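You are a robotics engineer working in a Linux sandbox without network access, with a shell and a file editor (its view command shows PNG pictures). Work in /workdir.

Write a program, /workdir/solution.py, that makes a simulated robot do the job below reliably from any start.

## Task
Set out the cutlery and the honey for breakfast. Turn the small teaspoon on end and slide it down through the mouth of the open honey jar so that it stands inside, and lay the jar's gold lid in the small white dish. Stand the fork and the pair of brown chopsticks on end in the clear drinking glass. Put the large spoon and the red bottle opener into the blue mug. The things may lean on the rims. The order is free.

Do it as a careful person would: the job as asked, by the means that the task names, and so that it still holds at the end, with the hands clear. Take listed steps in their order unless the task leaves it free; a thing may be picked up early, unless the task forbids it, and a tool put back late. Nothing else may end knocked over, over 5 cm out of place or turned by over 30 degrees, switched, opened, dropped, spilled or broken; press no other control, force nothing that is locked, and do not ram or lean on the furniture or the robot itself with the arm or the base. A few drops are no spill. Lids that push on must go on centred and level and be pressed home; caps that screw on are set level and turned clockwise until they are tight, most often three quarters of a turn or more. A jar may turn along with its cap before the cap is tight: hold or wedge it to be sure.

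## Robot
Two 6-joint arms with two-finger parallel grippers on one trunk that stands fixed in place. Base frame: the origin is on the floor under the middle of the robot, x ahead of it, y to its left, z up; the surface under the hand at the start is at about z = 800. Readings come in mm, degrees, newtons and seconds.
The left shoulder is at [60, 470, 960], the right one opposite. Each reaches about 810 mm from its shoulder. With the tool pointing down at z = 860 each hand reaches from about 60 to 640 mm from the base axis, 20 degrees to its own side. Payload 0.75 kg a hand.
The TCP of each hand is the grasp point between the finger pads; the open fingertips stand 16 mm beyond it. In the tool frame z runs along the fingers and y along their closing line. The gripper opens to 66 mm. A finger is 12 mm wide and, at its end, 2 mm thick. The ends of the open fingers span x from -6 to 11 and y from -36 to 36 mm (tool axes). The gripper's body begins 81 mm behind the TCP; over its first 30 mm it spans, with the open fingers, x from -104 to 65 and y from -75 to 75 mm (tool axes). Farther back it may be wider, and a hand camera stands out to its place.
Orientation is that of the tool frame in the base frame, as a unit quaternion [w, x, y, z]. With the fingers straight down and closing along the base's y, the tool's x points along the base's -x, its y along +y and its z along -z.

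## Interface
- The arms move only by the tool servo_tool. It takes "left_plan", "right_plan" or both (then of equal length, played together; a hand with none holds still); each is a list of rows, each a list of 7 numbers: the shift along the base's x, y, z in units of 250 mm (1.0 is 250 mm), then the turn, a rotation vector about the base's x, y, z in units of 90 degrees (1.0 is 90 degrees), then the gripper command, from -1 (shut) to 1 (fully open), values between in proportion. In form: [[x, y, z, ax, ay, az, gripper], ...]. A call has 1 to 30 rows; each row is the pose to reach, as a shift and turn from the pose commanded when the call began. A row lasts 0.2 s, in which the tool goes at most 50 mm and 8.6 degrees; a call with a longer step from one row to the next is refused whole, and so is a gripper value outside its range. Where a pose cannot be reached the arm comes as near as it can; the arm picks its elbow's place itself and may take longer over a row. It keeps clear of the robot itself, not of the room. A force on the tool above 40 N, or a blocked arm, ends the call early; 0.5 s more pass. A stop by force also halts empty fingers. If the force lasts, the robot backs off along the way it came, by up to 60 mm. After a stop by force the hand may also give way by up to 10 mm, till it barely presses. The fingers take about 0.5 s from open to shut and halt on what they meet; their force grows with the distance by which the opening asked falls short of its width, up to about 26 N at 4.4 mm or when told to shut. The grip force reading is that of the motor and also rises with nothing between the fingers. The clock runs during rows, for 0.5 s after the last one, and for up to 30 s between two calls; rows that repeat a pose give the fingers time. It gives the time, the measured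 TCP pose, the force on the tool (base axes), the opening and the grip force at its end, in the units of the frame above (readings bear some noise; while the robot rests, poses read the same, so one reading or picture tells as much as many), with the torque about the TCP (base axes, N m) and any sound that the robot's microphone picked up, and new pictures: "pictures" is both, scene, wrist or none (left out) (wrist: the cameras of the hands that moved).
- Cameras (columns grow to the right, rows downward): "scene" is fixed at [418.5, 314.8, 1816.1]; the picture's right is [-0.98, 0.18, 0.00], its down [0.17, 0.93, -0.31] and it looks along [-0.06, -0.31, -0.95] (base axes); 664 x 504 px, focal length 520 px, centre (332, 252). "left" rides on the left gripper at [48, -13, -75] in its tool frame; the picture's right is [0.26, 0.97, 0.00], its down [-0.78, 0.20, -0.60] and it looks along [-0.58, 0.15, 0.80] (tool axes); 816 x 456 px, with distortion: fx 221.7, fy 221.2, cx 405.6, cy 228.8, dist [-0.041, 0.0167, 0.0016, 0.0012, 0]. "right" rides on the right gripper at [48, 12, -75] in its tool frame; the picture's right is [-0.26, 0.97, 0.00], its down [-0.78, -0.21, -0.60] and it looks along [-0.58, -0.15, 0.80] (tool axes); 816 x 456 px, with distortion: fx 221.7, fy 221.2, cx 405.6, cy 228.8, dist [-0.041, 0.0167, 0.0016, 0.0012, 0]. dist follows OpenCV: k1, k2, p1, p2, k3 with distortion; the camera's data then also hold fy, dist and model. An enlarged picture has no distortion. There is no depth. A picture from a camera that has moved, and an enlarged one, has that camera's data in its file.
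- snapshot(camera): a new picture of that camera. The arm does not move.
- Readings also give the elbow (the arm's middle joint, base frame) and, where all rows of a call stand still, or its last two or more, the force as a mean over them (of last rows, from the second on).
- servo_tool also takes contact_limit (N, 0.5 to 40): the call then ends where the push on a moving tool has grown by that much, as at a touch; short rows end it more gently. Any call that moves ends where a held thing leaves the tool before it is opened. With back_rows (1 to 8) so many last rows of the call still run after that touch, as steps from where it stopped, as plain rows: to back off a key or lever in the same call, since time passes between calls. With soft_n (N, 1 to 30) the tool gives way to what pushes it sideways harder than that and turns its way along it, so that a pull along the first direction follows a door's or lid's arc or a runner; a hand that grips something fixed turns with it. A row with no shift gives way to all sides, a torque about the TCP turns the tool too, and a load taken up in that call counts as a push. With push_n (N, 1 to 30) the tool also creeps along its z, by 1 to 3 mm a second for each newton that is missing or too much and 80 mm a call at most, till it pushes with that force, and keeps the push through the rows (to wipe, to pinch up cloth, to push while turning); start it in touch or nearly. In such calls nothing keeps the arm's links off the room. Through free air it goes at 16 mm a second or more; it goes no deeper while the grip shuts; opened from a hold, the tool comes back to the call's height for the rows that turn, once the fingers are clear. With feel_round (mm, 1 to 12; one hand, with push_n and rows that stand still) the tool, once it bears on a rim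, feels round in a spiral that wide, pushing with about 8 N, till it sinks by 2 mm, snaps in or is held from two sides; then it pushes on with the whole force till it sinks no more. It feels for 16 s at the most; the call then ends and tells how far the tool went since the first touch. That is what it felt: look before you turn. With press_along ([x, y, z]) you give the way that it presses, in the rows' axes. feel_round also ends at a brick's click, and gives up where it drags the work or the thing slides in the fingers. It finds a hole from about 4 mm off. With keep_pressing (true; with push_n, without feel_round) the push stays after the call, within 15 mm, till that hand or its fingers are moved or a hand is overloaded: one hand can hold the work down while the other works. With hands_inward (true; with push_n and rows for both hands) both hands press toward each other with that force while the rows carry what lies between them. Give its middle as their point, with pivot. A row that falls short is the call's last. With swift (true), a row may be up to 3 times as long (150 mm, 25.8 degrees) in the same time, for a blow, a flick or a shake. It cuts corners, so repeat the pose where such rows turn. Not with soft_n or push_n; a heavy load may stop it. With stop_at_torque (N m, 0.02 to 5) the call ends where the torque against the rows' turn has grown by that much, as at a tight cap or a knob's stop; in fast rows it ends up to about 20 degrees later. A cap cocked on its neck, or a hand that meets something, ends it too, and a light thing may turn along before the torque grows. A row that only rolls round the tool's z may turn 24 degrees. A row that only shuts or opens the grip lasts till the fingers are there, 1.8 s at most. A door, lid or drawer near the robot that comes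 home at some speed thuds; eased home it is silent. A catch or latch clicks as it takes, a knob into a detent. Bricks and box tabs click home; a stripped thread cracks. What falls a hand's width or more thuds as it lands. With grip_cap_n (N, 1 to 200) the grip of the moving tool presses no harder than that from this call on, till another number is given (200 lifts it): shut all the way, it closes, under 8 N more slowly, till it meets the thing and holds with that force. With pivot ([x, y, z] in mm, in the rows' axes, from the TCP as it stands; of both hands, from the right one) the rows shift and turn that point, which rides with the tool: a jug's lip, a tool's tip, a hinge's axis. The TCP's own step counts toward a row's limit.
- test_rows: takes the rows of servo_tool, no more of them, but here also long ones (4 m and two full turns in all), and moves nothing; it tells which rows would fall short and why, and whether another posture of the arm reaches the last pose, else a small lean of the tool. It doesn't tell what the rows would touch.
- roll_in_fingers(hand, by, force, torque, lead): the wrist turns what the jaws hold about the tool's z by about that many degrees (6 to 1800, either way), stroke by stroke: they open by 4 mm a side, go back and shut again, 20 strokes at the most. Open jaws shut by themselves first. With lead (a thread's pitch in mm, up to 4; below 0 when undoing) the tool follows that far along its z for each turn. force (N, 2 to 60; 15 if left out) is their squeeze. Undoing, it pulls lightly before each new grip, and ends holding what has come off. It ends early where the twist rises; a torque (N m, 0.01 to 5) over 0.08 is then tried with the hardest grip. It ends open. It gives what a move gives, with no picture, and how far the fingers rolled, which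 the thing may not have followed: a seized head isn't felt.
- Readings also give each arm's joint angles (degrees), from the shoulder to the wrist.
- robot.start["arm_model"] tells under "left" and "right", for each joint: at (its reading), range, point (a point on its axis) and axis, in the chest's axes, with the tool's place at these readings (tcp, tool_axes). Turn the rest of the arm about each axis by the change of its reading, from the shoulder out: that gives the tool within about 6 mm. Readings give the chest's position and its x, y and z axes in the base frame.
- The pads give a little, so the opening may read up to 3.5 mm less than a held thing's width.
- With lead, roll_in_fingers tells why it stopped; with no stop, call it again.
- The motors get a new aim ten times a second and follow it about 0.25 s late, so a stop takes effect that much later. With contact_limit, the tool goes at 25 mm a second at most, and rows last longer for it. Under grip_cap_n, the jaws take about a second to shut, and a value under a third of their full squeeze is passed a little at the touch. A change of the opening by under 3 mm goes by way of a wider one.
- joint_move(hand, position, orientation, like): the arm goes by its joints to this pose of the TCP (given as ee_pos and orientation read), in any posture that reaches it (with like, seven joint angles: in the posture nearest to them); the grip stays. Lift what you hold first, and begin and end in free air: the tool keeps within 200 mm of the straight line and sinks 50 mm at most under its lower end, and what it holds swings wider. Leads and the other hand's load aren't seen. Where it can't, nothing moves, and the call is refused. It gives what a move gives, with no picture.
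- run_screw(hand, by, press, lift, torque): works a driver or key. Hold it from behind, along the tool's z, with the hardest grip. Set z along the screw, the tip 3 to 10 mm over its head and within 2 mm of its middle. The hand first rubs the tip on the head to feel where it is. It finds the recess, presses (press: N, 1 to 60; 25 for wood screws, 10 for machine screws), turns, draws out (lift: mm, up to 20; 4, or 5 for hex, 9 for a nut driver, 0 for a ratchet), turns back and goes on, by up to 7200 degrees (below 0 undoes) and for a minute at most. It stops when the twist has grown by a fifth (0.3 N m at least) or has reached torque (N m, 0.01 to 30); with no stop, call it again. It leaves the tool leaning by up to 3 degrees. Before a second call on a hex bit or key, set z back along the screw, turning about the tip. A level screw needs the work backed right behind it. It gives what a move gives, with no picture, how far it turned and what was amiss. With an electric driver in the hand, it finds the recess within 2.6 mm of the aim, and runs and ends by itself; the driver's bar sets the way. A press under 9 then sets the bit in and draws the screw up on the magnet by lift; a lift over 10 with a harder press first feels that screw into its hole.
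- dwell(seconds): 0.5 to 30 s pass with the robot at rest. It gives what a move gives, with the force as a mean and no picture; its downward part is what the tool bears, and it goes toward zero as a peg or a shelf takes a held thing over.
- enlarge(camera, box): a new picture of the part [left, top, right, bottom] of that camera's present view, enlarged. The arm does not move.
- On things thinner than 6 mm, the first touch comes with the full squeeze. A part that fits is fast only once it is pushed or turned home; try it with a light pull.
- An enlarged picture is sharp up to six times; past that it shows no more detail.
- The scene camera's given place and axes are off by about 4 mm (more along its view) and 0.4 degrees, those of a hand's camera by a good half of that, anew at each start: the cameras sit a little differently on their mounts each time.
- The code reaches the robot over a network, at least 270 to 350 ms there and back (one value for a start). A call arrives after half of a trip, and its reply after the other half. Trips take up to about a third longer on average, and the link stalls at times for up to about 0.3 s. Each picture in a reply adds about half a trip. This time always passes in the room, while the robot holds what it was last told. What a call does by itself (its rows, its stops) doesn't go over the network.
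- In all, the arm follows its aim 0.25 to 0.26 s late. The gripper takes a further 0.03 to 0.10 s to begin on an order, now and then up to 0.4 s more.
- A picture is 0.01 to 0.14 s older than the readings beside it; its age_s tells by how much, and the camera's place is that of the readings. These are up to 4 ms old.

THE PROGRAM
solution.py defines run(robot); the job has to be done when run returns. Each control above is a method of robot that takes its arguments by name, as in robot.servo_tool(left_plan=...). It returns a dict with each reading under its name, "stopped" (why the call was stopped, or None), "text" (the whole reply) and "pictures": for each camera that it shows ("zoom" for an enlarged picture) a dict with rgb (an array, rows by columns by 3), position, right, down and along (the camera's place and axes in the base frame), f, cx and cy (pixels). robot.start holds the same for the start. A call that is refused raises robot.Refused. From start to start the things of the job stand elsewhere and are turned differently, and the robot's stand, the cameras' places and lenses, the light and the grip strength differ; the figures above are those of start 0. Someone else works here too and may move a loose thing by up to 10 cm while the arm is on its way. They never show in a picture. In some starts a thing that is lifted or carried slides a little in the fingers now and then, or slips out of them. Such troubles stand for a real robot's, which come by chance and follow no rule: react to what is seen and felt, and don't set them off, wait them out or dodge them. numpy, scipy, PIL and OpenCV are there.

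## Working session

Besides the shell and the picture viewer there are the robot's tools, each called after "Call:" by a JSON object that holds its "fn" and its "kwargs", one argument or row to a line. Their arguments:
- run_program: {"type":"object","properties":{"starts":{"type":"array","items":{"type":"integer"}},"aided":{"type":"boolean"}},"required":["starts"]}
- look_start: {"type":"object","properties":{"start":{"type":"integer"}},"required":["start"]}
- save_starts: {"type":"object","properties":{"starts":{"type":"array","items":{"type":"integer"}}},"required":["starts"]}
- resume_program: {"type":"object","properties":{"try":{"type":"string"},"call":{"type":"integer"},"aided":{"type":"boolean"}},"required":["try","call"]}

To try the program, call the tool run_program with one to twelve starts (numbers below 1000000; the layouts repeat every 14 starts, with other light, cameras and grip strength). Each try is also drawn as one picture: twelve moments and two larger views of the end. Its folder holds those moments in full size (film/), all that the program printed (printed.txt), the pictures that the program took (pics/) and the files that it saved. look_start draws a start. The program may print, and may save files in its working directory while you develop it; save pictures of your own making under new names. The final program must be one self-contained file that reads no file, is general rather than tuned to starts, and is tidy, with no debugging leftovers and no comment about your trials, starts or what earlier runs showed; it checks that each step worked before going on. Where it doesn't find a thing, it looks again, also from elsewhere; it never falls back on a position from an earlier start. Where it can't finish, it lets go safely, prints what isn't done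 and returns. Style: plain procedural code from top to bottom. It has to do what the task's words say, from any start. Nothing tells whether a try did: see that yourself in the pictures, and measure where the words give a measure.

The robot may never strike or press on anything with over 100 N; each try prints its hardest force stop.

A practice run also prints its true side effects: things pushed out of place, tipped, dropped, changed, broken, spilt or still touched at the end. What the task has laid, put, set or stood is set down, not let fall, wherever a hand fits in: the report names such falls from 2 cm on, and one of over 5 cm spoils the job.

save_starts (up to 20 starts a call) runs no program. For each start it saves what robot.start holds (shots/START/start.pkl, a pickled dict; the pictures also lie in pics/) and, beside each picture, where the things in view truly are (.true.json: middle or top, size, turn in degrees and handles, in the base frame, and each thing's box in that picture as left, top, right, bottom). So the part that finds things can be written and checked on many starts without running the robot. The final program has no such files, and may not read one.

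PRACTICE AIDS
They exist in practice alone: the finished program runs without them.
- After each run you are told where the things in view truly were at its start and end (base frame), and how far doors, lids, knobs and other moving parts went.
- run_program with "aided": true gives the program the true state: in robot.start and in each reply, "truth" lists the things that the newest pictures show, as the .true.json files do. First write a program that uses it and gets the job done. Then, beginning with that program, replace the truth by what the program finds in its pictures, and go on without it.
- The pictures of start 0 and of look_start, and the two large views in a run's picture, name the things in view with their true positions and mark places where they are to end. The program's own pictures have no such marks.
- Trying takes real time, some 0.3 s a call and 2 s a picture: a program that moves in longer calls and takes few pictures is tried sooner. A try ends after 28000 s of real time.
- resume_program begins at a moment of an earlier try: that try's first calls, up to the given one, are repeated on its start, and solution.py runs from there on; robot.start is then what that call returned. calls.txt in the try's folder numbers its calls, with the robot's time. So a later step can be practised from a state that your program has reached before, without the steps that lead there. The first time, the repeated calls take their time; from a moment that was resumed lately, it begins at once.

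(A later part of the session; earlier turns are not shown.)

```bash
cd /workdir && cat src/30_shapes.py src/40_find.py
```

```text
# ---------------------------------------------------------------- the things' shapes

# A piece of cutlery lies along its own x, from the handle's end, with z up from the counter. Each row is a
# section: x, half width, height of its edges, and how far it bulges below and above them.
CUTLERY = {
    "teaspoon": [(0, 1.5, 1.5, 1, 1), (1.5, 3.5, 1.5, 1, 1), (5, 4.8, 1.8, 1, 1), (20, 4.7, 3.5, 1, 1), (45, 3.9, 7, 1, 1),
                 (75, 2.9, 11.5, 1, 1), (88, 2.4, 12.5, 1, 1), (94, 3.3, 12, 2, 0), (98, 8.3, 11.5, 4.5, 0),
                 (105, 12.3, 11, 8, 0), (110, 14, 10.5, 9.5, 0), (116, 14.5, 10, 10, 0), (123, 13.6, 10, 9, 0),
                 (130, 11, 9.5, 7, 0), (135, 8, 9.5, 4.5, 0), (140, 3, 9.5, 1, 0)],
    "large spoon": [(0, 2, 1.5, 1, 1), (2, 4.6, 1.5, 1, 1), (7, 6.4, 1.8, 1, 1), (20, 6.4, 3.3, 1, 1), (60, 5.3, 8.8, 1, 1),
                    (100, 3.9, 15, 1, 1), (119, 3.2, 16.5, 1, 1), (128, 4, 15.5, 2.5, 0), (134, 11, 15, 6, 0),
                    (140, 15.5, 14, 10, 0), (149, 19, 13.5, 12.5, 0), (157, 20, 13, 13, 0), (167, 19, 12.5, 11.5, 0),
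                    (177, 15.5, 12, 9, 0), (185, 10.5, 12, 6, 0), (190, 4, 12, 1, 0)],
    "fork": [(0, 1.5, 1.5, 1, 1), (2, 4.2, 1.5, 1, 1), (7, 5.8, 2, 1, 1), (40, 5.2, 5, 1, 1), (90, 3.2, 11, 1, 1),
             (108, 2.5, 12, 1, 1), (117, 3.3, 10.7, 1, 1), (125, 6.5, 8, 1, 1), (135, 10.5, 5, 1, 1), (146, 12.5, 2.5, 1, 1),
             (162, 12.3, 2, 1, 1), (178, 11.8, 8, 1, 1), (195.5, 11, 21, 1, 1)],
    "bottle opener": [(0, 6, 11, 6, 6), (8, 10.3, 11, 10.3, 10.3), (30, 11.8, 11, 11, 11.8), (57, 10.3, 11, 10.3, 10.3),
                      (89, 7.7, 11, 7.7, 7.7), (90, 5.5, 11, 5.5, 5.5), (98, 5.5, 11, 5.5, 5.5), (101, 11, 11, 1.5, 1.5),
                      (106, 18, 11, 1.5, 1.5), (112, 21, 11, 1.5, 1.5), (136, 20.8, 11, 1.5, 1.5),
                      (140.5, 16, 11, 1.5, 1.5), (142, 10, 11, 1.5, 1.5)],
    "chopsticks": [(0, 7.3, 4, 3.5, 3.5), (25.5, 7.3, 4, 3.5, 3.5), (26, 8.8, 4, 4, 4), (76, 8.8, 4, 4, 4),
                   (77, 6.8, 4, 3, 3), (230.5, 5, 4, 1.7, 1.7)],
}
# Edges inside a piece's outline, each from one (x, y) to another: tines, the opener's hole, the paper band.
MARKS = {"fork": [(152, y, 192, y) for y in (-8.8, -4.8, -1.8, 1.8, 4.8, 8.8)],
         "bottle opener": [(116, -14, 131, -14), (116, 14, 131, 14), (134, -11, 134, 11)],
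         "chopsticks": [(26, -7, 26, 7), (76, -7, 76, 7)]}

# A round thing stands on its own origin. Each row is a circle: radius, height, and how far round it shows to
# either side of the viewer. FLANKS gives the outer wall, as radius and height at its foot and at its top.
ROUND = {"jar": [(26.5, 95, 180), (22.5, 95, 180), (31, 82, 80), (35, 65, 110), (35.5, 5, 80)],
         "glass": [(39.3, 92, 180), (37.5, 92, 180), (34.5, 4, 80), (26, 10, 180)],
         "mug": [(39.5, 95, 180), (35.5, 95, 180), (38, 2, 80)],
         "dish": [(42.5, 30, 180), (23.5, 10, 180)],
         "lid": [(28.7, 14, 180), (29.5, 1, 80)]}
FLANKS = {"jar": (35.5, 8, 35.5, 64), "glass": (34.5, 4, 39.5, 90), "mug": (39, 4, 39.5, 93)}
FLOOR = {"jar": 5.0, "glass": 12.0, "mug": 7.0, "dish": 10.0}
GOALS = {"lid": "dish", "teaspoon": "jar", "bottle opener": "mug", "large spoon": "mug", "fork": "glass", "chopsticks": "glass"}


def length(name):
    return float(CUTLERY[name][-1][0])


def sections(name, x):
    """Half width, height, lower and upper bulge of a piece of cutlery at these distances from its handle's end."""
    rows = np.array(CUTLERY[name], float)
    return [np.interp(x, rows[:, 0], rows[:, k]) for k in (1, 2, 3, 4)]


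def spine(name, x):
    """Points along the middle of a piece of cutlery, in its own frame."""
    _, z, below, above = sections(name, x)
    return np.stack([np.asarray(x, float), 0 * z, z + (above - below) / 2], -1)


def middle(name):
    return spine(name, length(name) / 2) if name in CUTLERY else np.zeros(3)


def strokes_along(points):
    return np.stack([points[1:], points[:-1]], 1)


def outline(name, eye):
    """Short strokes, as pairs of points in the thing's frame, along the edges that show from the point eye."""
    if name in ROUND:
        lines = [radius * heading(bearing(eye) + np.linspace(-arc, arc, arc // 7 + 2)) + height * UP
                 for radius, height, arc in ROUND[name]]
        if name in FLANKS and norm(eye[:2]) > 100:
            foot, low, top, high = FLANKS[name]
            edge = np.degrees(np.arccos(top / norm(eye[:2])))
            lines += [np.linspace(foot * out + low * UP, top * out + high * UP, 7)
                      for out in heading(bearing(eye) + np.array([edge, -edge]))]
        return np.vstack([strokes_along(line) for line in lines])
    rows = np.array(CUTLERY[name], float)
    rows = np.vstack([rows[0] * [1, 0, 1, 0, 0], rows, rows[-1] * [1, 0, 1, 0, 0]])
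    way = np.r_[0, np.cumsum(norm(np.diff(rows[:, :2], axis=0) * [1, 1.5], axis=1))]
    x, width, z, below, above = (np.interp(np.linspace(0, way[-1], 42), way, column) for column in rows.T)
    sight = unit(eye - spine(name, x))
    lines = []
    for side in (1, -1):
        ny, nz = side * sight[:, 2], -side * sight[:, 1]
        depth = np.where(nz > 0, above, below)
        reach = np.hypot(width * ny, depth * nz) + 1e-6
        lines.append(np.stack([x, width ** 2 * ny / reach, z + depth ** 2 * nz / reach], -1))
    for mark in MARKS.get(name, ()):
        points = np.linspace(mark[:2], mark[2:], 4)
        _, z, _, above = sections(name, points[:, 0])
        lines.append(np.c_[points, z + np.sign(eye[2]) * above])
    return np.vstack([strokes_along(line) for line in lines])


# ---------------------------------------------------------------- fitting shapes to pictures

BLURS = (4, 2, 1, 0.5)


def edge_field(image, noise=1.2):
    """The direction of the edges as a doubled angle; its length is near one on an edge that stands out."""
    image = cv2.GaussianBlur(image.astype(np.float32), (0, 0), 0.9)
    gx, gy = (cv2.Sobel(image, cv2.CV_32F, *order, scale=1 / 8) for order in ((1, 0), (0, 1)))
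    xx, xy, yy = (gx * gx).mean(-1), (gx * gy).mean(-1), (gy * gy).mean(-1)
    around = cv2.GaussianBlur(np.sqrt(xx + yy), (0, 0), 8) ** 2
    return np.dstack([yy - xx, -2 * xy]) / (xx + yy + 2 * around + noise ** 2)[..., None]


def arms_in(view):
    """Balls that fill the arms, other than the camera's own, as they stood when the picture was taken."""
    return np.vstack([arm_balls(hand, q + state["errors"][hand], gap)
                      for hand, (q, gap) in view["arms"].items() if hand != view["camera"]])


def hidden(points, eye, balls):
    """Which points the balls hide from the point eye."""
    sight = unit(eye - points)
    offset = balls[:, :3] - points[:, None]
    along = np.clip(np.sum(offset * sight[:, None], -1), 0, norm(eye - points, axis=1)[:, None])
    return np.any(norm(offset - along[..., None] * sight[:, None], axis=-1) < balls[:, 3], 1)


def witnesses_of(views, name, pose, anywhere=False):
    """From each view that shows enough of a thing at this pose, what is needed to rate poses near it.

    With anywhere, the pose is only a rough guess: all strokes count, and the edges of the arms are wiped out instead.
    """
    witnesses = []
    for view in views:
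        if "field" not in view:
            view["field"] = edge_field(view["rgb"].astype(np.float32) - view.get("before", 0))
        eye, field, arms = camera_pose(view), view["field"].copy(), arms_in(view)
        strokes = outline(name, 1e5 * UP if anywhere else place(inv(pose) @ eye))
        points = carried(pose, strokes.mean(1))
        if anywhere:
            arms = arms[shows(view, arms[:, :3], eye) | (carried(inv(eye), arms[:, :3])[:, 2] > 150)]
            radii = view["f"] * arms[:, 3] / norm(arms[:, :3] - place(eye), axis=1)
            for spot, radius in zip(project(view, arms[:, :3], eye), radii):
                cv2.circle(field, spot.astype(int).tolist(), int(radius), (0, 0), -1)
        else:
            strokes = strokes[shows(view, points, eye) & ~hidden(points, place(eye), arms)]
        if len(strokes) >= 12:
            pixel = view["f"] / norm(points.mean(0) - place(eye))
            fields = [cv2.GaussianBlur(field, (0, 0), max(0.5, blur * pixel)) * max(1, blur) for blur in BLURS]
            witnesses.append({"view": view, "eye": eye, "strokes": strokes, "fields": fields})
    return witnesses


def rate(witnesses, poses, level):
    """How well the outline at each pose lies on the views' edges, at one of the blurs."""
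    agreements = []
    for seen in witnesses:
        ends = project(seen["view"], carried(poses, seen["strokes"].reshape(-1, 3)), seen["eye"])
        a, b = ends[:, 0::2], ends[:, 1::2]
        dx, dy = np.moveaxis(b - a, -1, 0)
        field = pick(seen["fields"][level], (a + b) / 2)
        agreements.append((field[..., 0] * (dx * dx - dy * dy) + field[..., 1] * 2 * dx * dy) / (dx * dx + dy * dy + 0.1))
    return np.hstack(agreements).mean(-1)


def fit(name, views, pose, spread, frame=None):
    """The pose near the given one at which a thing fits the views best, and the mean agreement there.

    spread gives the likely shifts and turns in the axes of frame, or about the thing's middle in the base's axes.
    """
    frame = shift(carried(pose, [middle(name)])[0]) if frame is None else frame
    spread = np.array(spread, float)
    witnesses = witnesses_of(views, name, pose)
    if not witnesses:
        return pose, 0.0

    def score(guesses, level):
        return (rate(witnesses, frame @ nudge(guesses) @ inv(frame) @ pose, level)
                - 0.004 * np.sum((guesses / (spread + 1e-6)) ** 2, -1))

    best = frame @ nudge(search(score, spread, (0, 0, 1, 1, 1, 2, 2, 2, 3, 3, 3, 3))[0]) @ inv(frame) @ pose
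    return best, float(rate(witnesses, best[None], 3)[0])
# ---------------------------------------------------------------- finding the things

CELL = 2.0
# The things in the order in which they are sought, each with the least agreement that counts as seeing it.
CONVINCING = {"lid": 0.25, "mug": 0.22, "dish": 0.25, "bottle opener": 0.22, "jar": 0.14, "glass": 0.13,
              "chopsticks": 0.28, "large spoon": 0.28, "fork": 0.28, "teaspoon": 0.27}


def top_view(views):
    """Edges and colours of the counter, from views that were taken from one place."""
    colours, seen = mosaic(views, plane(MAP_AREA, CELL / 2))
    field = edge_field(colours, 1.0) * cv2.erode(seen.astype(np.uint8), np.ones((7, 7), np.uint8))[..., None]
    background = state["background"] if views[0]["camera"] == "scene" and "background" in state else 0 * field
    return {"eye": place(camera_pose(views[0])), "colours": cv2.blur(colours, (3, 3)),
            "field": cv2.GaussianBlur(field, (0, 0), 1.4) - background * seen[..., None]}


def learn_background(views):
    """Note the edges that belong to none of the things, so that they mislead no later search."""
    top = top_view(views)
    for name, pose in state["things"].items():
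        balls = body(name, pose)
        for spot, radius in zip(top_pixels(top, balls[:, :3]), balls[:, 3]):
            cv2.circle(top["field"], spot.astype(int).tolist(), int(radius + 12), (0, 0), -1)
    state["background"] = top["field"]


def top_pixels(top, points):
    """The pixels of a top view at which points above the counter appear."""
    eye = top["eye"]
    spots = eye[:2] + (points[..., :2] - eye[:2]) * (eye[2] - TABLE) / (eye[2] - points[..., 2:])
    return ((spots - MAP_AREA[::2]) / (CELL / 2))[..., ::-1]


def telltale(name, top, pose):
    """Whether a thing at this pose has its own colour, and the pose, with the mug's handle turned to where it is blue."""
    rings = np.vstack([radius * heading(np.arange(0, 360, 15)) for radius in (14, 20, 25)])
    spots = {"lid": rings + 14 * UP, "dish": rings + 20 * UP, "jar": rings / 2 + 88 * UP,
             "bottle opener": spine("bottle opener", np.arange(8, 85, 4)),
             "mug": [(x, y, z) for x, z in ((71, 42), (71, 54), (68, 65), (62, 73), (54, 77)) for y in (-3, 0, 3)]}
    if name not in spots:
        return True, pose
    poses = pose @ spin("z", np.arange(0, 360, 3) if name == "mug" else [0])
    r, g, b = np.moveaxis(pick(top["colours"], top_pixels(top, carried(poses, spots[name]))) + 3, -1, 0)
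    gold, white = (r > 1.2 * b) & (g > 1.1 * b), (r > 85) & (g > 85) & (b > 85)
    red, blue = (r > 1.22 * g) & (r > 1.22 * b), (b > 1.3 * r) & (b > g + 14)
    share = {"lid": gold, "dish": white, "jar": red, "bottle opener": red, "mug": blue}[name].mean(-1)
    return share.max() > 0.4, poses[share.argmax()]


def candidates(name, top, area):
    """The poses in an area at which a thing's outline best meets the edges of a top view, the best first."""
    strokes = outline(name, 1e5 * UP)
    weights = np.ones(len(strokes))
    if name in CUTLERY:
        # An edge that runs on beyond the ends belongs to something else.
        beyond = [[(x, y, 3), (x + 1, y, 3)] for y in (-4, 4) for d in (10, 18, 26, 34) for x in (-d, length(name) + d)]
        strokes, weights = np.vstack([strokes, beyond]), np.r_[weights, np.full(len(beyond), -2.0)]
    centre = middle(name) * [1, 1, 0]
    spots, slopes = strokes.mean(1) - centre, bearing(strokes[:, 0] - strokes[:, 1])
    heights = 4 * np.rint(spots[:, 2] / 4) if name in CUTLERY else np.rint(spots[:, 2] / 2) * 2
    pad = int(norm(spots[:, :2], axis=1).max() / CELL) + 2
    grid = plane(np.add(area, pad * CELL * np.array([-1, 1, -1, 1])), CELL)
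    rows, columns = np.array(grid.shape[:2]) - 2 * pad
    fields = {z: pick(top["field"], top_pixels(top, grid + z * UP)) for z in set(heights)}
    layers = {(z, k): field @ np.float32(heading(30 * k)[:2] * [-1, 1]) for z, field in fields.items() for k in range(12)}

    best, best_yaw = np.full((rows, columns), -99, np.float32), np.zeros((rows, columns))
    for yaw in range(0, 360, 3) if name in CUTLERY else [0]:
        total = np.zeros((rows, columns), np.float32)
        cells = np.rint(carried(spin("z", yaw), spots)[:, :2] / CELL).astype(int) + pad
        for (i, j), z, k, weight in zip(cells, heights, np.rint((slopes + yaw) / 15).astype(int) % 12, weights):
            cv2.scaleAdd(layers[z, k][i:i + rows, j:j + columns], weight, total, total)
        best_yaw[total > best] = yaw
        best = np.maximum(best, total)
    peaks = np.argwhere((best >= cv2.dilate(best, np.ones((9, 9)))) & (best > 0))
    return [(shift(grid[i + pad, j + pad]) @ spin("z", best_yaw[i, j]) @ shift(-centre), best[i, j] / np.sum(weights > 0))
            for i, j in peaks[np.argsort(-best[tuple(peaks.T)])[:40]]]


def body(name, pose):
    """Balls that fill a thing at this pose."""
    if name in FLOOR:
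        _, radius, height = WALLS[name]
        return np.array([np.r_[place(pose) + z * UP, radius] for z in np.linspace(10, height - 20, 4)])
    return balls_at(pose, thing_balls(name))


def explained(name, pose, top, others):
    """Whether most of what would be a thing at this pose is, in the top view, one of the other things."""
    mine = top_pixels(top, body(name, pose)[:, :3])
    covered = np.zeros(len(mine), bool)
    for other, where in others.items():
        balls = body(other, where)
        covered |= np.any(cdist(mine, top_pixels(top, balls[:, :3])) * CELL / 2 < balls[:, 3] + 4, 1)
    return covered.mean() > 0.45


def lying_spread(name, size):
    return [size, size, 0, 0, 0, size / 2 if name in CUTLERY else 0]


def find(name, top, area, others, views, doubt=0.0):
    """The pose of a thing on the counter, as a top view suggests it and the views bear it out, or None."""
    found = []
    for pose, rough in candidates(name, top, area):
        if len(found) == 3 or rough < (0.75 * found[0][2] if found else 0.7 * (CONVINCING[name] + doubt)):
            break
        if telltale(name, top, pose)[0] and not explained(name, pose, top, others):
            found.append(fit(name, views, pose, lying_spread(name, 3)) + (rough,))
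    pose, agreement, _ = max(found, key=lambda entry: entry[1] + entry[2], default=(None, 0, 0))
    note(name, [(round(f[1], 2), round(float(f[2]), 2)) for f in found], level=1)  # DEV
    return telltale(name, top, pose)[1] if agreement > CONVINCING[name] + doubt else None


def standing(name, end, views):
    """The pose in which a piece, with that end down, leans in its vessel, and its agreement with the views."""
    vessel = GOALS[name]
    centre, (inner, _, height) = place(state["things"][vessel]), WALLS[vessel]
    foot, shaft = spine(name, np.array([length(name), length(name) - 95] if end == 1 else [0, 95]))
    along_x = spin("y", np.degrees(np.arctan2(*(shaft - foot)[[2, 0]]))) @ shift(-foot)
    spread = np.array([180, 180, 12, 8, 6, 5.0])

    def poses(numbers):
        azimuth, roll, out, aside, lift, slack = numbers.T
        low = np.stack([np.clip(out - 14, -inner, 10), np.clip(aside, -25, 25), FLOOR[vessel] + np.abs(lift)], -1)
        way = np.stack([inner - 2 - np.abs(slack), 0 * slack, height + 0 * slack], -1) - low
        return (shift(centre) @ spin("z", azimuth) @ shift(low) @ spin("z", bearing(way))
                @ spin("y", angle_between(way, UP) - 90) @ spin("x", roll) @ along_x)

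    def score(guesses, level):
        return rate(witnesses, poses(guesses), level) - 0.004 * np.sum((guesses / spread)[:, 2:] ** 2, -1)

    witnesses = witnesses_of(views, name, poses(0 * spread), anywhere=True)
    for seen in witnesses:
        seen["strokes"] = seen["strokes"][norm(seen["strokes"][:, 0] - foot, axis=1) > (0 if vessel == "glass" else 60)]
    best, agreement = search(score, spread, (0, 0, 0, 0, 1, 1, 1, 1, 2, 2, 2, 2), 8000, 1000)
    return poses(best), agreement
```

```bash
cd /workdir && cat src/50_space.py src/60_plan.py
```

```text
# ---------------------------------------------------------------- free space

JOINT_RANGE = np.array([[-120, -98, 28, -169, 24, -169], [120, 64, 165, 169, 116, 169]], float)
WALLS = {"jar": (23, 35, 96), "glass": (34, 39.5, 92), "mug": (35, 39.5, 95), "dish": (39, 42.5, 30), "lid": (-99, 30, 14)}
CLUTTER_HEIGHT = 50.0
PINCH = np.array([2.0, 0.0, 12.0])

# Balls (x, y, z, radius) in the tool's frame. A finger's y counts from its pad.
FINGER = np.array([(2, 2, 12, 5), (2, 4, 1, 8), (-5, 8, -15, 10), (6, 8, -15, 10), (-11, 11, -32, 13), (10, 11, -32, 13),
                   (-17, 13, -50, 15), (14, 13, -50, 15), (-11, 13, -68, 16), (10, 13, -68, 16)], float)
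PALM = np.array([(0, y, -88, 26) for y in (-58, -29, 0, 29, 58)]
                + [(-12, 0, -115, 35), (-12, 0, -150, 35), (-92, -8, -116, 27), (-92, 8, -116, 27), (-62, 0, -118, 27),
                   (53, -14, -84, 18), (53, 14, -84, 18), (35, 0, -100, 20), (0, 0, -168, 46), (0, 0, -200, 48)], float)


def balls_at(pose, balls):
    centres = carried(pose, balls[:, :3])
    return np.concatenate([centres, np.broadcast_to(balls[:, 3:], centres.shape[:-1] + (1,))], -1)


def thing_balls(name):
    """Balls that fill a piece of cutlery, the lid or the mug's handle, in the thing's frame."""
    if name == "lid":
        return np.array([np.r_[22 * heading(a)[:2], 7, 7.5] for a in range(0, 360, 30)])
    if name == "mug":
        return np.array([(x, 0, z, 12) for x in (50, 66) for z in (28, 44, 60, 76)], float)
    x = np.linspace(4, length(name) - 4, 16)
    width, _, below, above = sections(name, x)
    radius = np.maximum(np.minimum(width, 6), np.maximum(width / 2.5, (below + above) / 2))
    rows = [np.c_[spine(name, x) + side * (width - radius)[:, None] * [0, 1, 0], radius][width > radius + 1] for side in (1, -1)]
    return np.vstack([np.c_[spine(name, x), radius]] + rows)


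def arm_balls(hand, q, gap):
    """Balls that fill the fingers, the rest of the hand and the forearm, in that order."""
    elbow, wrist, tool = links(hand, q)
    finger = FINGER + [0, gap / 2, 0, 0]
    forearm = np.stack([wrist + t * (elbow - wrist) for t in (0.2, 0.4, 0.6, 0.8, 1)], -2)
    return np.concatenate([balls_at(tool, np.vstack([finger, finger * [1, -1, 1, 1], PALM])),
                           np.concatenate([forearm, 0 * forearm[..., :1] + 42], -1)], -2)


def distances(balls, obstacles):
    """Each ball's distance from the nearest of the obstacles, which are balls too; far ones come out as 99."""
    room = np.full(balls.shape[:-1], 99.0)
    reach = balls[..., 3:] + obstacles[:, 3].max() + 40
    near = np.all((balls[..., :3] > obstacles[:, :3].min(0) - reach) & (balls[..., :3] < obstacles[:, :3].max(0) + reach), -1)
    if near.any():
        room[near] = (cdist(balls[near][:, :3], obstacles[:, :3]) - obstacles[:, 3]).min(1) - balls[near][:, 3]
    return room


def from_things(balls, without=()):
    """The least distance between these balls and the things on the counter."""
    room = np.full(balls.shape[:-1], 99.0)
    low = balls[..., 2] - balls[..., 3] < TABLE + 280
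    part, least = balls[low], room[low]
    for name, pose in state["things"].items():
        if name in without:
            continue
        if name in WALLS:
            inner, outer, height = WALLS[name]
            radius = np.hypot(*(part[:, :2] - place(pose)[:2]).T)
            out, up = np.maximum(inner - radius, radius - outer), part[:, 2] - place(pose)[2] - height
            wall = np.hypot(np.maximum(out, 0), np.maximum(up, 0)) + np.minimum(np.maximum(out, up), 0)
            least = np.minimum(least, wall - part[:, 3])
        if name in CUTLERY or name == "mug":
            least = np.minimum(least, distances(part, balls_at(pose, thing_balls(name))))
    room[low] = least
    return room.min(-1)


def on_counter(points):
    """Which points lie within the stretch of the counter on which the things were first seen."""
    low, high = state["stretch"]
    return np.all((points[..., :2] > low) & (points[..., :2] < high), -1)


def clearance(hand, q, gap, without=()):
    """Room round the arm at each row of joint angles; the fingers' distance from the counter is not counted."""
    balls = arm_balls(hand, q, gap)
    x, y, z, r = np.moveaxis(balls, -1, 0)
    row = min([place(state["things"][name])[0] for name in FLOOR if name in state["things"]], default=0)
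    floor = np.where(x + r > row, TABLE + CLUTTER_HEIGHT, TABLE + 10)
    room = np.minimum(np.minimum(770 - x, 620 - np.abs(y)), np.where(np.arange(len(r.T)) < 2 * len(FINGER), 999, z - floor)) - r
    other = OTHER[hand]
    stands = np.array([np.r_[SHOULDER[h] - drop * UP, 85] for h in HANDS for drop in (20, 110)])
    arm = arm_balls(other, joints(other), FULL_OPENING) + [0, 0, 0, 12]
    robot = np.minimum(distances(balls, arm).min(-1), distances(balls[..., :-5, :], stands).min(-1))
    return np.minimum(np.minimum(room.min(-1), robot), from_things(balls, without))


def joint_room(hand, q):
    """Degrees to the nearest end of the range that the program uses."""
    q = q - state["errors"][hand]
    return np.minimum(q - JOINT_RANGE[0], JOINT_RANGE[1] - q).min(-1)


def shortfall(value, wanted):
    """Zero where the value is at least what is wanted, one where it is zero, and growing as a square."""
    return np.maximum(1 - value / wanted, 0) ** 2


def route(hand, goal, gap, held=None):
    """A short, smooth and free path of joint angles to the goal, or None. held is (name, pose in the hand)."""
    start = joints(hand)
    without = held[:1] if held else ()
    other = arm_balls(OTHER[hand], joints(OTHER[hand]), FULL_OPENING)

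    def paths(bends, count):
        t = np.linspace(0, 1, count)[:, None]
        return start + t * (goal - start) + np.sin(np.pi * t * [1, 2, 3]) @ bends.reshape(-1, 3, 6)

    def room_along(q):
        tool = forward(hand, q)
        room = np.minimum(clearance(hand, q, gap, without), place(tool)[..., 2] - TABLE - 18)
        if not held:
            return room, place(tool)
        balls = balls_at(tool @ held[1], thing_balls(held[0]))
        free = np.minimum((balls[..., 2] - balls[..., 3] - TABLE).min(-1), distances(balls, other).min(-1))
        return np.minimum(room, np.minimum(free, from_things(balls, without))), balls[..., :3].mean(-2)

    def score(bends, _):
        q = paths(bends, 22)
        room, track = room_along(q)
        steps = np.diff(track, axis=1)
        cost = (np.sum(np.diff(q, axis=1) ** 2, (1, 2)) / 1000 + np.sum(steps ** 2, (1, 2)) / (1000 if held else 8000)
                + np.sum(shortfall(room, 35) + 10 * shortfall(room, 14) + 3 * shortfall(joint_room(hand, q), 3), 1))
        return -cost - (track[..., 2].mean(1) / 25 if held else 0)

    for size in (0, 1, 2):
        spread = size * np.outer([1, 0.5, 0.3], [8, 10, 12, 15, 15, 15]).ravel()
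        bends = search(score, spread, range(6 + 4 * size), 200 * size, 80 * size)[0] if size else spread
        q = paths(bends, 120)[0]
        room = room_along(q)[0]
        wanted = min(room[0] - 2, room[-1] - 2, 8 if size else 35)
        if room.min() >= wanted and joint_room(hand, q).min() >= min(joint_room(hand, start), 0) - 2 and (size or not held):
            return q
    return None


def line(hand, a, b):
    """Joint angles along the straight way from pose a to pose b."""
    t = np.linspace(0, 1, 12)[:, None]
    return inverse(hand, shift(place(a) + t * (place(b) - place(a))) @ turn(t * turn_between(a, b)) @ shift(-place(a)) @ a)


# ---------------------------------------------------------------- moving

def droop(hand, q):
    """By how much each joint rests off its command through weight, and by how much more or less through friction."""
    def energy(q):
        elbow, wrist, tool = links(hand, q)
        return 9.81e-3 * (0.9 * carried(tool, [[-20, 0, -110]])[..., 0, 2] + 0.48 * wrist[..., 2] + 0.89 * elbow[..., 2])

    torque = (energy(q[..., None, :]) - energy(q[..., None, :] + 0.01 * np.eye(6))) / np.radians(0.01)
    return ([0, 0.29, 0.35, 0, 0, 0] + torque * [0, 0.135, 0, 0.7, 0.22, 0],
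            0.85 * ([0.2, 0.54, 0.5, 0.18, 0.4, 0.3] + np.abs(torque) * [0, 0.075, 0, 0, 0, 0]))


def at_rest(hand):
    """The command under which an arm stays where it is and presses on nothing."""
    q = joints(hand)
    return q - state["errors"][hand] - droop(hand, q)[0]


def command(robot, hand, commands, pace, rest):
    """Send a hand along a path of commanded joint angles, in rows of even length; False if the move was stopped."""
    arm, tools = state["arms"][hand], forward(hand, commands)
    rows_needed = np.r_[0, np.cumsum(np.maximum(norm(np.diff(place(tools), axis=0), axis=1) / 30,
                                                norm(turn_between(tools[:-1], tools[1:]), axis=1) / 6))] / pace
    marks = np.linspace(0, rows_needed[-1], int(rows_needed[-1]) + 2)[1:]
    stops = np.array([np.interp(marks, rows_needed, column) for column in commands.T]).T
    stops = np.vstack([stops] + [stops[-1]] * rest)
    for part in np.array_split(stops, -(-len(stops) // 30)):
        base, tools = forward(hand, arm["aim"]), forward(hand, part)
        rows = np.c_[(place(tools) - place(base)) / 250, turn_between(base, tools) / 90,
                     np.full(len(part), 2 * arm["gap"] / FULL_OPENING - 1)]
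        state["reply"] = robot.servo_tool(**{hand + "_plan": rows.tolist()})
        arm["aim"] = part[-1]
        if state["reply"]["stopped"]:
            arm.update(aim=at_rest(hand), slack=np.zeros(6))
            return False
    return True


def follow(robot, hand, path, gap=None, pace=1.0, rest=2):
    """Take the hand along a path of true joint angles, with the fingers at gap; False if the move was stopped."""
    arm = state["arms"][hand]
    q = np.vstack([joints(hand), path])
    q = np.array([np.interp(np.linspace(0, len(q) - 1, 600), np.arange(len(q)), column) for column in q.T]).T
    sag, friction = droop(hand, q)
    slack = [arm["slack"]]
    for step in np.diff(q, axis=0):
        slack.append(np.clip(slack[-1] + step / 0.06, -1, 1))
    ahead = q + friction * slack - sag
    arm.update(gap=arm["gap"] if gap is None else gap, slack=slack[-1])
    return command(robot, hand, arm["aim"] + ahead - ahead[0], pace, rest)


def ease(robot, hand):
    """Stop pressing on what the hand has met."""
    state["arms"][hand]["slack"] = np.zeros(6)
    command(robot, hand, np.array([state["arms"][hand]["aim"], at_rest(hand)]), 1.0, 1)


def reach(robot, hand, tool, gap=None, pace=0.6, within=3.0):
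    """Go straight to a pose of the tool and correct till it is reached; False if the move was stopped."""
    for attempt in range(4):
        now = hand_pose(hand)
        if attempt and norm(place(tool) - place(now)) < within and norm(turn_between(now, tool)) < within * 0.6:
            break
        if not follow(robot, hand, line(hand, now, tool)[1:], gap, pace):
            return False
    return True


def travel(robot, hand, goal, gap=None, held=None):
    """Go to these joint angles round all that is in the way; False if there is no way or the move was stopped."""
    path = route(hand, goal, max(opening(hand), gap or 0), held)
    return path is not None and follow(robot, hand, path[1:], gap, 0.8 if held else 1.2)


def set_fingers(robot, hand, gap):
    """Open or shut the fingers; a stop halts them, so they are then told once more."""
    return any(follow(robot, hand, joints(hand), gap, rest=4) for _ in range(2))


def parking(hand):
    return tool_pose([270, -SIDE[hand] * 480, 1060], SIDE[hand] * 30, 10)


def park(robot, hand):
    """Take an empty hand out of the scene camera's way."""
    goal = inverse(hand, parking(hand))
    return np.abs(goal - joints(hand)).max() < 4 or travel(robot, hand, goal)


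def park_both(robot):
    for hand in sorted(HANDS, key=lambda hand: place(hand_pose(hand))[2]):
        park(robot, hand)
# ---------------------------------------------------------------- planning

# Where a piece may be held: which end goes down (1 the head, -1 the handle), the grip's distance from the
# handle's end, and a cost.
HOLDS = {"teaspoon": [(1, 27, 0), (1, 36, 0.3), (1, 18, 0.8)],
         "bottle opener": [(1, 30, 0), (1, 20, 0.3)],
         "large spoon": [(1, 72, 0.3), (1, 54, 0.6), (-1, 114, 0)],
         "fork": [(1, 84, 0), (1, 66, 0.2), (-1, 110, 1.5)],
         "chopsticks": [(1, 112, 0), (1, 92, 0.2), (-1, 112, 0.2), (-1, 128, 0.5)]}
LOOK_HEIGHT, LIFT, RIM_GAP, DROP, BACK_OFF = 90.0, 35.0, 26.0, 4.0, 70.0
IMPOSSIBLE = 1000.0


def barred(allowed):
    return np.where(allowed, 0, IMPOSSIBLE)


def breadth(name, x):
    return 2 * ROUND["lid"][1][0] if name == "lid" else 2 * float(sections(name, x)[0])


def tip_height(name, x):
    """How far over the counter the lower fingertip grips; it has to touch the counter only for a part that lies low."""
    return 6.0 if name == "lid" else 2.0 if spine(name, x)[2] >= 8 else 0.0


def grasp_pose(name, pose, hold):
    """The tool's pose for a hold on a thing that lies at this pose."""
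    if name == "lid":
        spot, azimuth = carried(pose, [7 * UP])[0], hold["azimuth"]
    else:
        spot, azimuth = carried(pose, [spine(name, hold["x"])])[0], bearing(hold["end"] * pose[:3, 0])
    tool = spin("z", azimuth) @ spin("x", hold["bank"]) @ tool_pose(np.zeros(3), 0, hold["tilt"], hold["roll"])
    tips = carried(tool, [(x, y * hold["gap"] / 2, 16) for x in (-4, 8) for y in (-1, 1)])
    height = TABLE + tip_height(name, hold["x"]) - tips[:, 2].min()
    return shift(np.r_[(spot - axes(tool) @ PINCH)[:2], height]) @ tool


def grasps(name, pose, anywhere=False):
    """The holds that a hand can take on a thing at this pose, each with its cost; the best comes first.

    With anywhere, they are only meant for moving it on the counter.
    """
    if name == "lid":
        holds = [dict(azimuth=azimuth, tilt=tilt, roll=roll, bank=0, gap=FULL_OPENING, end=0, x=0, cost=tilt / 20)
                 for azimuth in range(0, 360, 20) for tilt, roll in ((0, 0), (14, 0), (14, 180), (26, 0))]
    else:
        places = [(1, t * length(name), (3 * (t - 0.55)) ** 2) for t in (0.2, 0.3, 0.4, 0.5, 0.58)] if anywhere else HOLDS[name]
        # Banking lifts one fingertip, which would then miss a thin part that lies low.
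        holds = [dict(end=end, x=x, tilt=tilt, roll=roll, bank=bank, gap=breadth(name, x) + (22 if bank == 0 else 16),
                      cost=cost + ((tilt - 14) / 22) ** 2 + (bank / min(9, 1.1 * spine(name, x)[2])) ** 2)
                 for end, x, cost in places for tilt in (-22, -12, -3, 6, 14, 22, 30)
                 for roll in (0, 180) for bank in (0, -10, 10, -19, 19)
                 if abs(bank) <= (19 if spine(name, x)[2] >= 10 else 10 if spine(name, x)[2] >= 8 or name == "chopsticks" else 0)]
    tools = np.array([grasp_pose(name, pose, hold) for hold in holds])
    found = []
    for hand in HANDS:
        q = inverse(hand, shift(np.outer([0, LIFT, LOOK_HEIGHT], UP)) @ tools[:, None])
        spare = np.where(np.ptp(q, axis=1).max(-1) < 60, joint_room(hand, q).min(-1), -1)
        for gap in {hold["gap"] for hold in holds}:
            ok = np.flatnonzero((spare > 0) & [hold["gap"] == gap for hold in holds])
            for k, room in zip(ok, clearance(hand, q[ok], gap, [name]).min(-1)):
                if room > 4:
                    cost = holds[k]["cost"] + 4 * shortfall(room, 16) + 2 * shortfall(spare[k], 10)
                    found.append(dict(holds[k], hand=hand, tool=tools[k], lifted=q[k, 1], cost=cost))
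    return sorted(found, key=lambda hold: hold["cost"])


def ends(name, end):
    """The middle of the part that goes down first, and the direction toward it, in a piece's frame."""
    low, high = (spine(name, x) for x in (length(name) - 22, 10)[::end])
    return low, unit(low - high)


def settings(name, hold, in_hand):
    """Poses of the tool that would leave a held thing in its vessel, with their costs."""
    vessel = GOALS[name]
    bottom = place(state["things"][vessel]) + (FLOOR[vessel] + DROP) * UP
    if name == "lid":
        return shift(bottom + 3 * UP) @ spin("z", np.arange(0, 360, 15)) @ inv(in_hand), np.zeros(24)
    shared = any(GOALS[other] == vessel for other in state["done"])
    spots = [(0, 0)] + ([(r, a) for r in (11, 20) for a in range(0, 360, 45)] if shared else [(8, 180)] * (vessel != "jar"))
    o = options(azimuth=np.arange(-150, 151, 12.5), lean=(0, 7) if vessel == "jar" else (0, 11, 19), spot=np.arange(len(spots)))
    low, down = ends(name, hold["end"])
    tools = tool_pose(np.zeros(3), o["azimuth"], 90 - hold["tilt"] - o["lean"], 180 - hold["roll"])
    now = axes(tools @ in_hand) @ down
    wanted = -unit(UP + np.tan(np.radians(o["lean"]))[:, None] * heading(o["azimuth"]))
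    tools = turn(unit(np.cross(now, wanted)) * angle_between(now, wanted)[:, None]) @ tools
    radius, angle = np.array(spots)[o["spot"]].T
    target = bottom + radius[:, None] * heading(o["azimuth"] + angle)
    balls = balls_at(tools @ in_hand, thing_balls(name))
    offset = np.c_[carried(tools @ in_hand, [low])[:, 0, :2], (balls[..., 2] - balls[..., 3]).min(-1)]
    return shift(target - offset) @ tools, ((o["lean"] - o["lean"].max()) / 12) ** 2


def release_gap(name, hold):
    return breadth(name, hold["x"]) + (4 if name == "lid" else 24)


def placing(name, hold, in_hand, start, near=0.0, limit=IMPOSSIBLE):
    """The best way to put a held thing into its vessel, coming from the joint angles start, or None.

    It tells the tool's poses above the rim, at the release and drawn back. near favours ways close to start.
    """
    hand, vessel = hold["hand"], GOALS[name]
    down, cost = settings(name, hold, in_hand)
    rise = WALLS[vessel][2] - FLOOR[vessel] - DROP + RIM_GAP
    away = 0 * place(down) + 50 * UP if name == "lid" else 10 * UP - BACK_OFF * unit(down[:, :3, 2] * [1, 1, 0])
    steps = np.stack([0 * away + t * rise * UP for t in (1, 0.75, 0.5, 0.25, 0)] + [away / 2, away], 1)
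    tools = shift(steps) @ down[:, None]
    q = inverse(hand, tools)
    spare, change = joint_room(hand, q).min(-1), norm(q[:, 0] - start, axis=-1)
    cost = (cost + 2 * shortfall(spare, 10) + (change / 170) ** 2 + near * change
            + barred((spare > 0) & (np.abs(np.diff(q, axis=1)).max((1, 2)) < 25)))
    best = None
    for part in np.array_split(np.argsort(cost), len(cost) // 80 + 1):
        if cost[part[0]] >= limit:
            break
        inside = from_things(balls_at(tools[part, :5] @ in_hand, thing_balls(name)), [name]).min(-1)
        cost[part] += 5 * shortfall(inside, 12) + barred(inside > -3)
        part = part[cost[part] < limit]
        room = clearance(hand, q[part], release_gap(name, hold), [name, vessel] if name == "lid" else [name]).min(-1)
        cost[part] += 5 * shortfall(room, 18) + barred(room > 1)
        if cost[part].min(initial=limit) < limit:
            k = part[cost[part].argmin()]
            best, limit = {"above": tools[k, 0], "down": tools[k, 4], "back": tools[k, 6], "joints": q[k], "cost": cost[k]}, cost[k]
            best["room"] = room[cost[part].argmin()]  # DEV
    return best


def best_plan(name, pose, count=40):
    """The cheapest pair of a hold and a placing for a thing that lies at this pose, or None."""
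    best, limit = None, IMPOSSIBLE
    for hold in grasps(name, pose)[:count]:
        if hold["cost"] > limit - 1:
            break
        way = placing(name, hold, inv(hold["tool"]) @ pose, hold["lifted"], limit=limit - hold["cost"])
        if way:
            limit = hold["cost"] + way["cost"]
            best = {"hold": hold, "way": way, "cost": limit}
    return best


def better_place(name, hold):
    """A free place on the counter where a thing can be laid with this hold, and from which it can be served; or None."""
    o = options(x=np.arange(290, 500, 30), y=np.arange(-330, 400, 40), yaw=np.arange(0, 360, 30))
    poses = shift(np.c_[o["x"], o["y"], 0 * o["x"] + TABLE]) @ spin("z", o["yaw"]) @ shift(-middle(name) * [1, 1, 0])
    balls = balls_at(poses, thing_balls(name))
    free = (from_things(balls, [name]) > 25) & on_counter(balls[..., :3]).all(-1)
    q = inverse(hold["hand"], shift(np.outer([0, LOOK_HEIGHT], UP)) @ (poses @ inv(state["things"][name]) @ hold["tool"])[:, None])
    ok = np.flatnonzero(free & (joint_room(hold["hand"], q).min(-1) > 3))
    ok = ok[clearance(hold["hand"], q[ok], hold["gap"], [name]).min(-1) > 8]
    found = []
    for k in random.permutation(ok)[:40]:
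        plan = best_plan(name, poses[k], 6)
        if plan:
            found.append((plan["cost"] + (norm(q[k, 1] - hold["lifted"]) / 100) ** 2, k))
        if len(found) == 8:
            break
    return poses[min(found)[1]] if found else None


def viewpoint(hand, targets, worker=None, across=np.zeros(3)):
    """Joint angles from which a hand's camera sees the targets, best along the direction across, or None.

    worker holds the balls of the other arm in the postures that it is going to take.
    """
    worker = arm_balls(OTHER[hand], joints(OTHER[hand]), FULL_OPENING) if worker is None else worker
    o = options(azimuth=np.arange(-170, 171, 10), tilt=(45, 58, 70), distance=(240, 300, 370, 450), roll=(0, 180))
    sight = tool_pose(np.zeros(3), o["azimuth"], o["tilt"], o["roll"])
    eyes = targets.mean(0) - o["distance"][:, None] * sight[:, :3, 2]
    q = inverse(hand, shift(eyes) @ sight @ spin("y", 20) @ shift([-48, 0, 75]))
    ok = joint_room(hand, q) > 2
    q, eyes, sight, distance = q[ok], eyes[ok], sight[ok, :3, 2], o["distance"][ok]
    if not len(q):
        return None
    room = np.minimum(clearance(hand, q, FULL_OPENING), distances(arm_balls(hand, q, FULL_OPENING), worker).min(-1) - 20)
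    rays = targets[:, None] + np.linspace(45, 240, 10)[:, None] * unit(eyes[:, None] - targets)[:, :, None]
    rays = np.concatenate([rays, 0 * rays[..., :1]], -1)
    free = np.minimum(distances(rays, worker).min(-1), from_things(rays))
    cost = (4 * shortfall(room, 40) + 4 * shortfall(free, 12).clip(0, 1).mean(-1) + distance / 300 + 2 * (1 - np.abs(sight @ across))
            + norm(q - joints(hand), axis=-1) / 200 + barred(room > 15))
    return q[cost.argmin()] if cost.min() < IMPOSSIBLE else None
```

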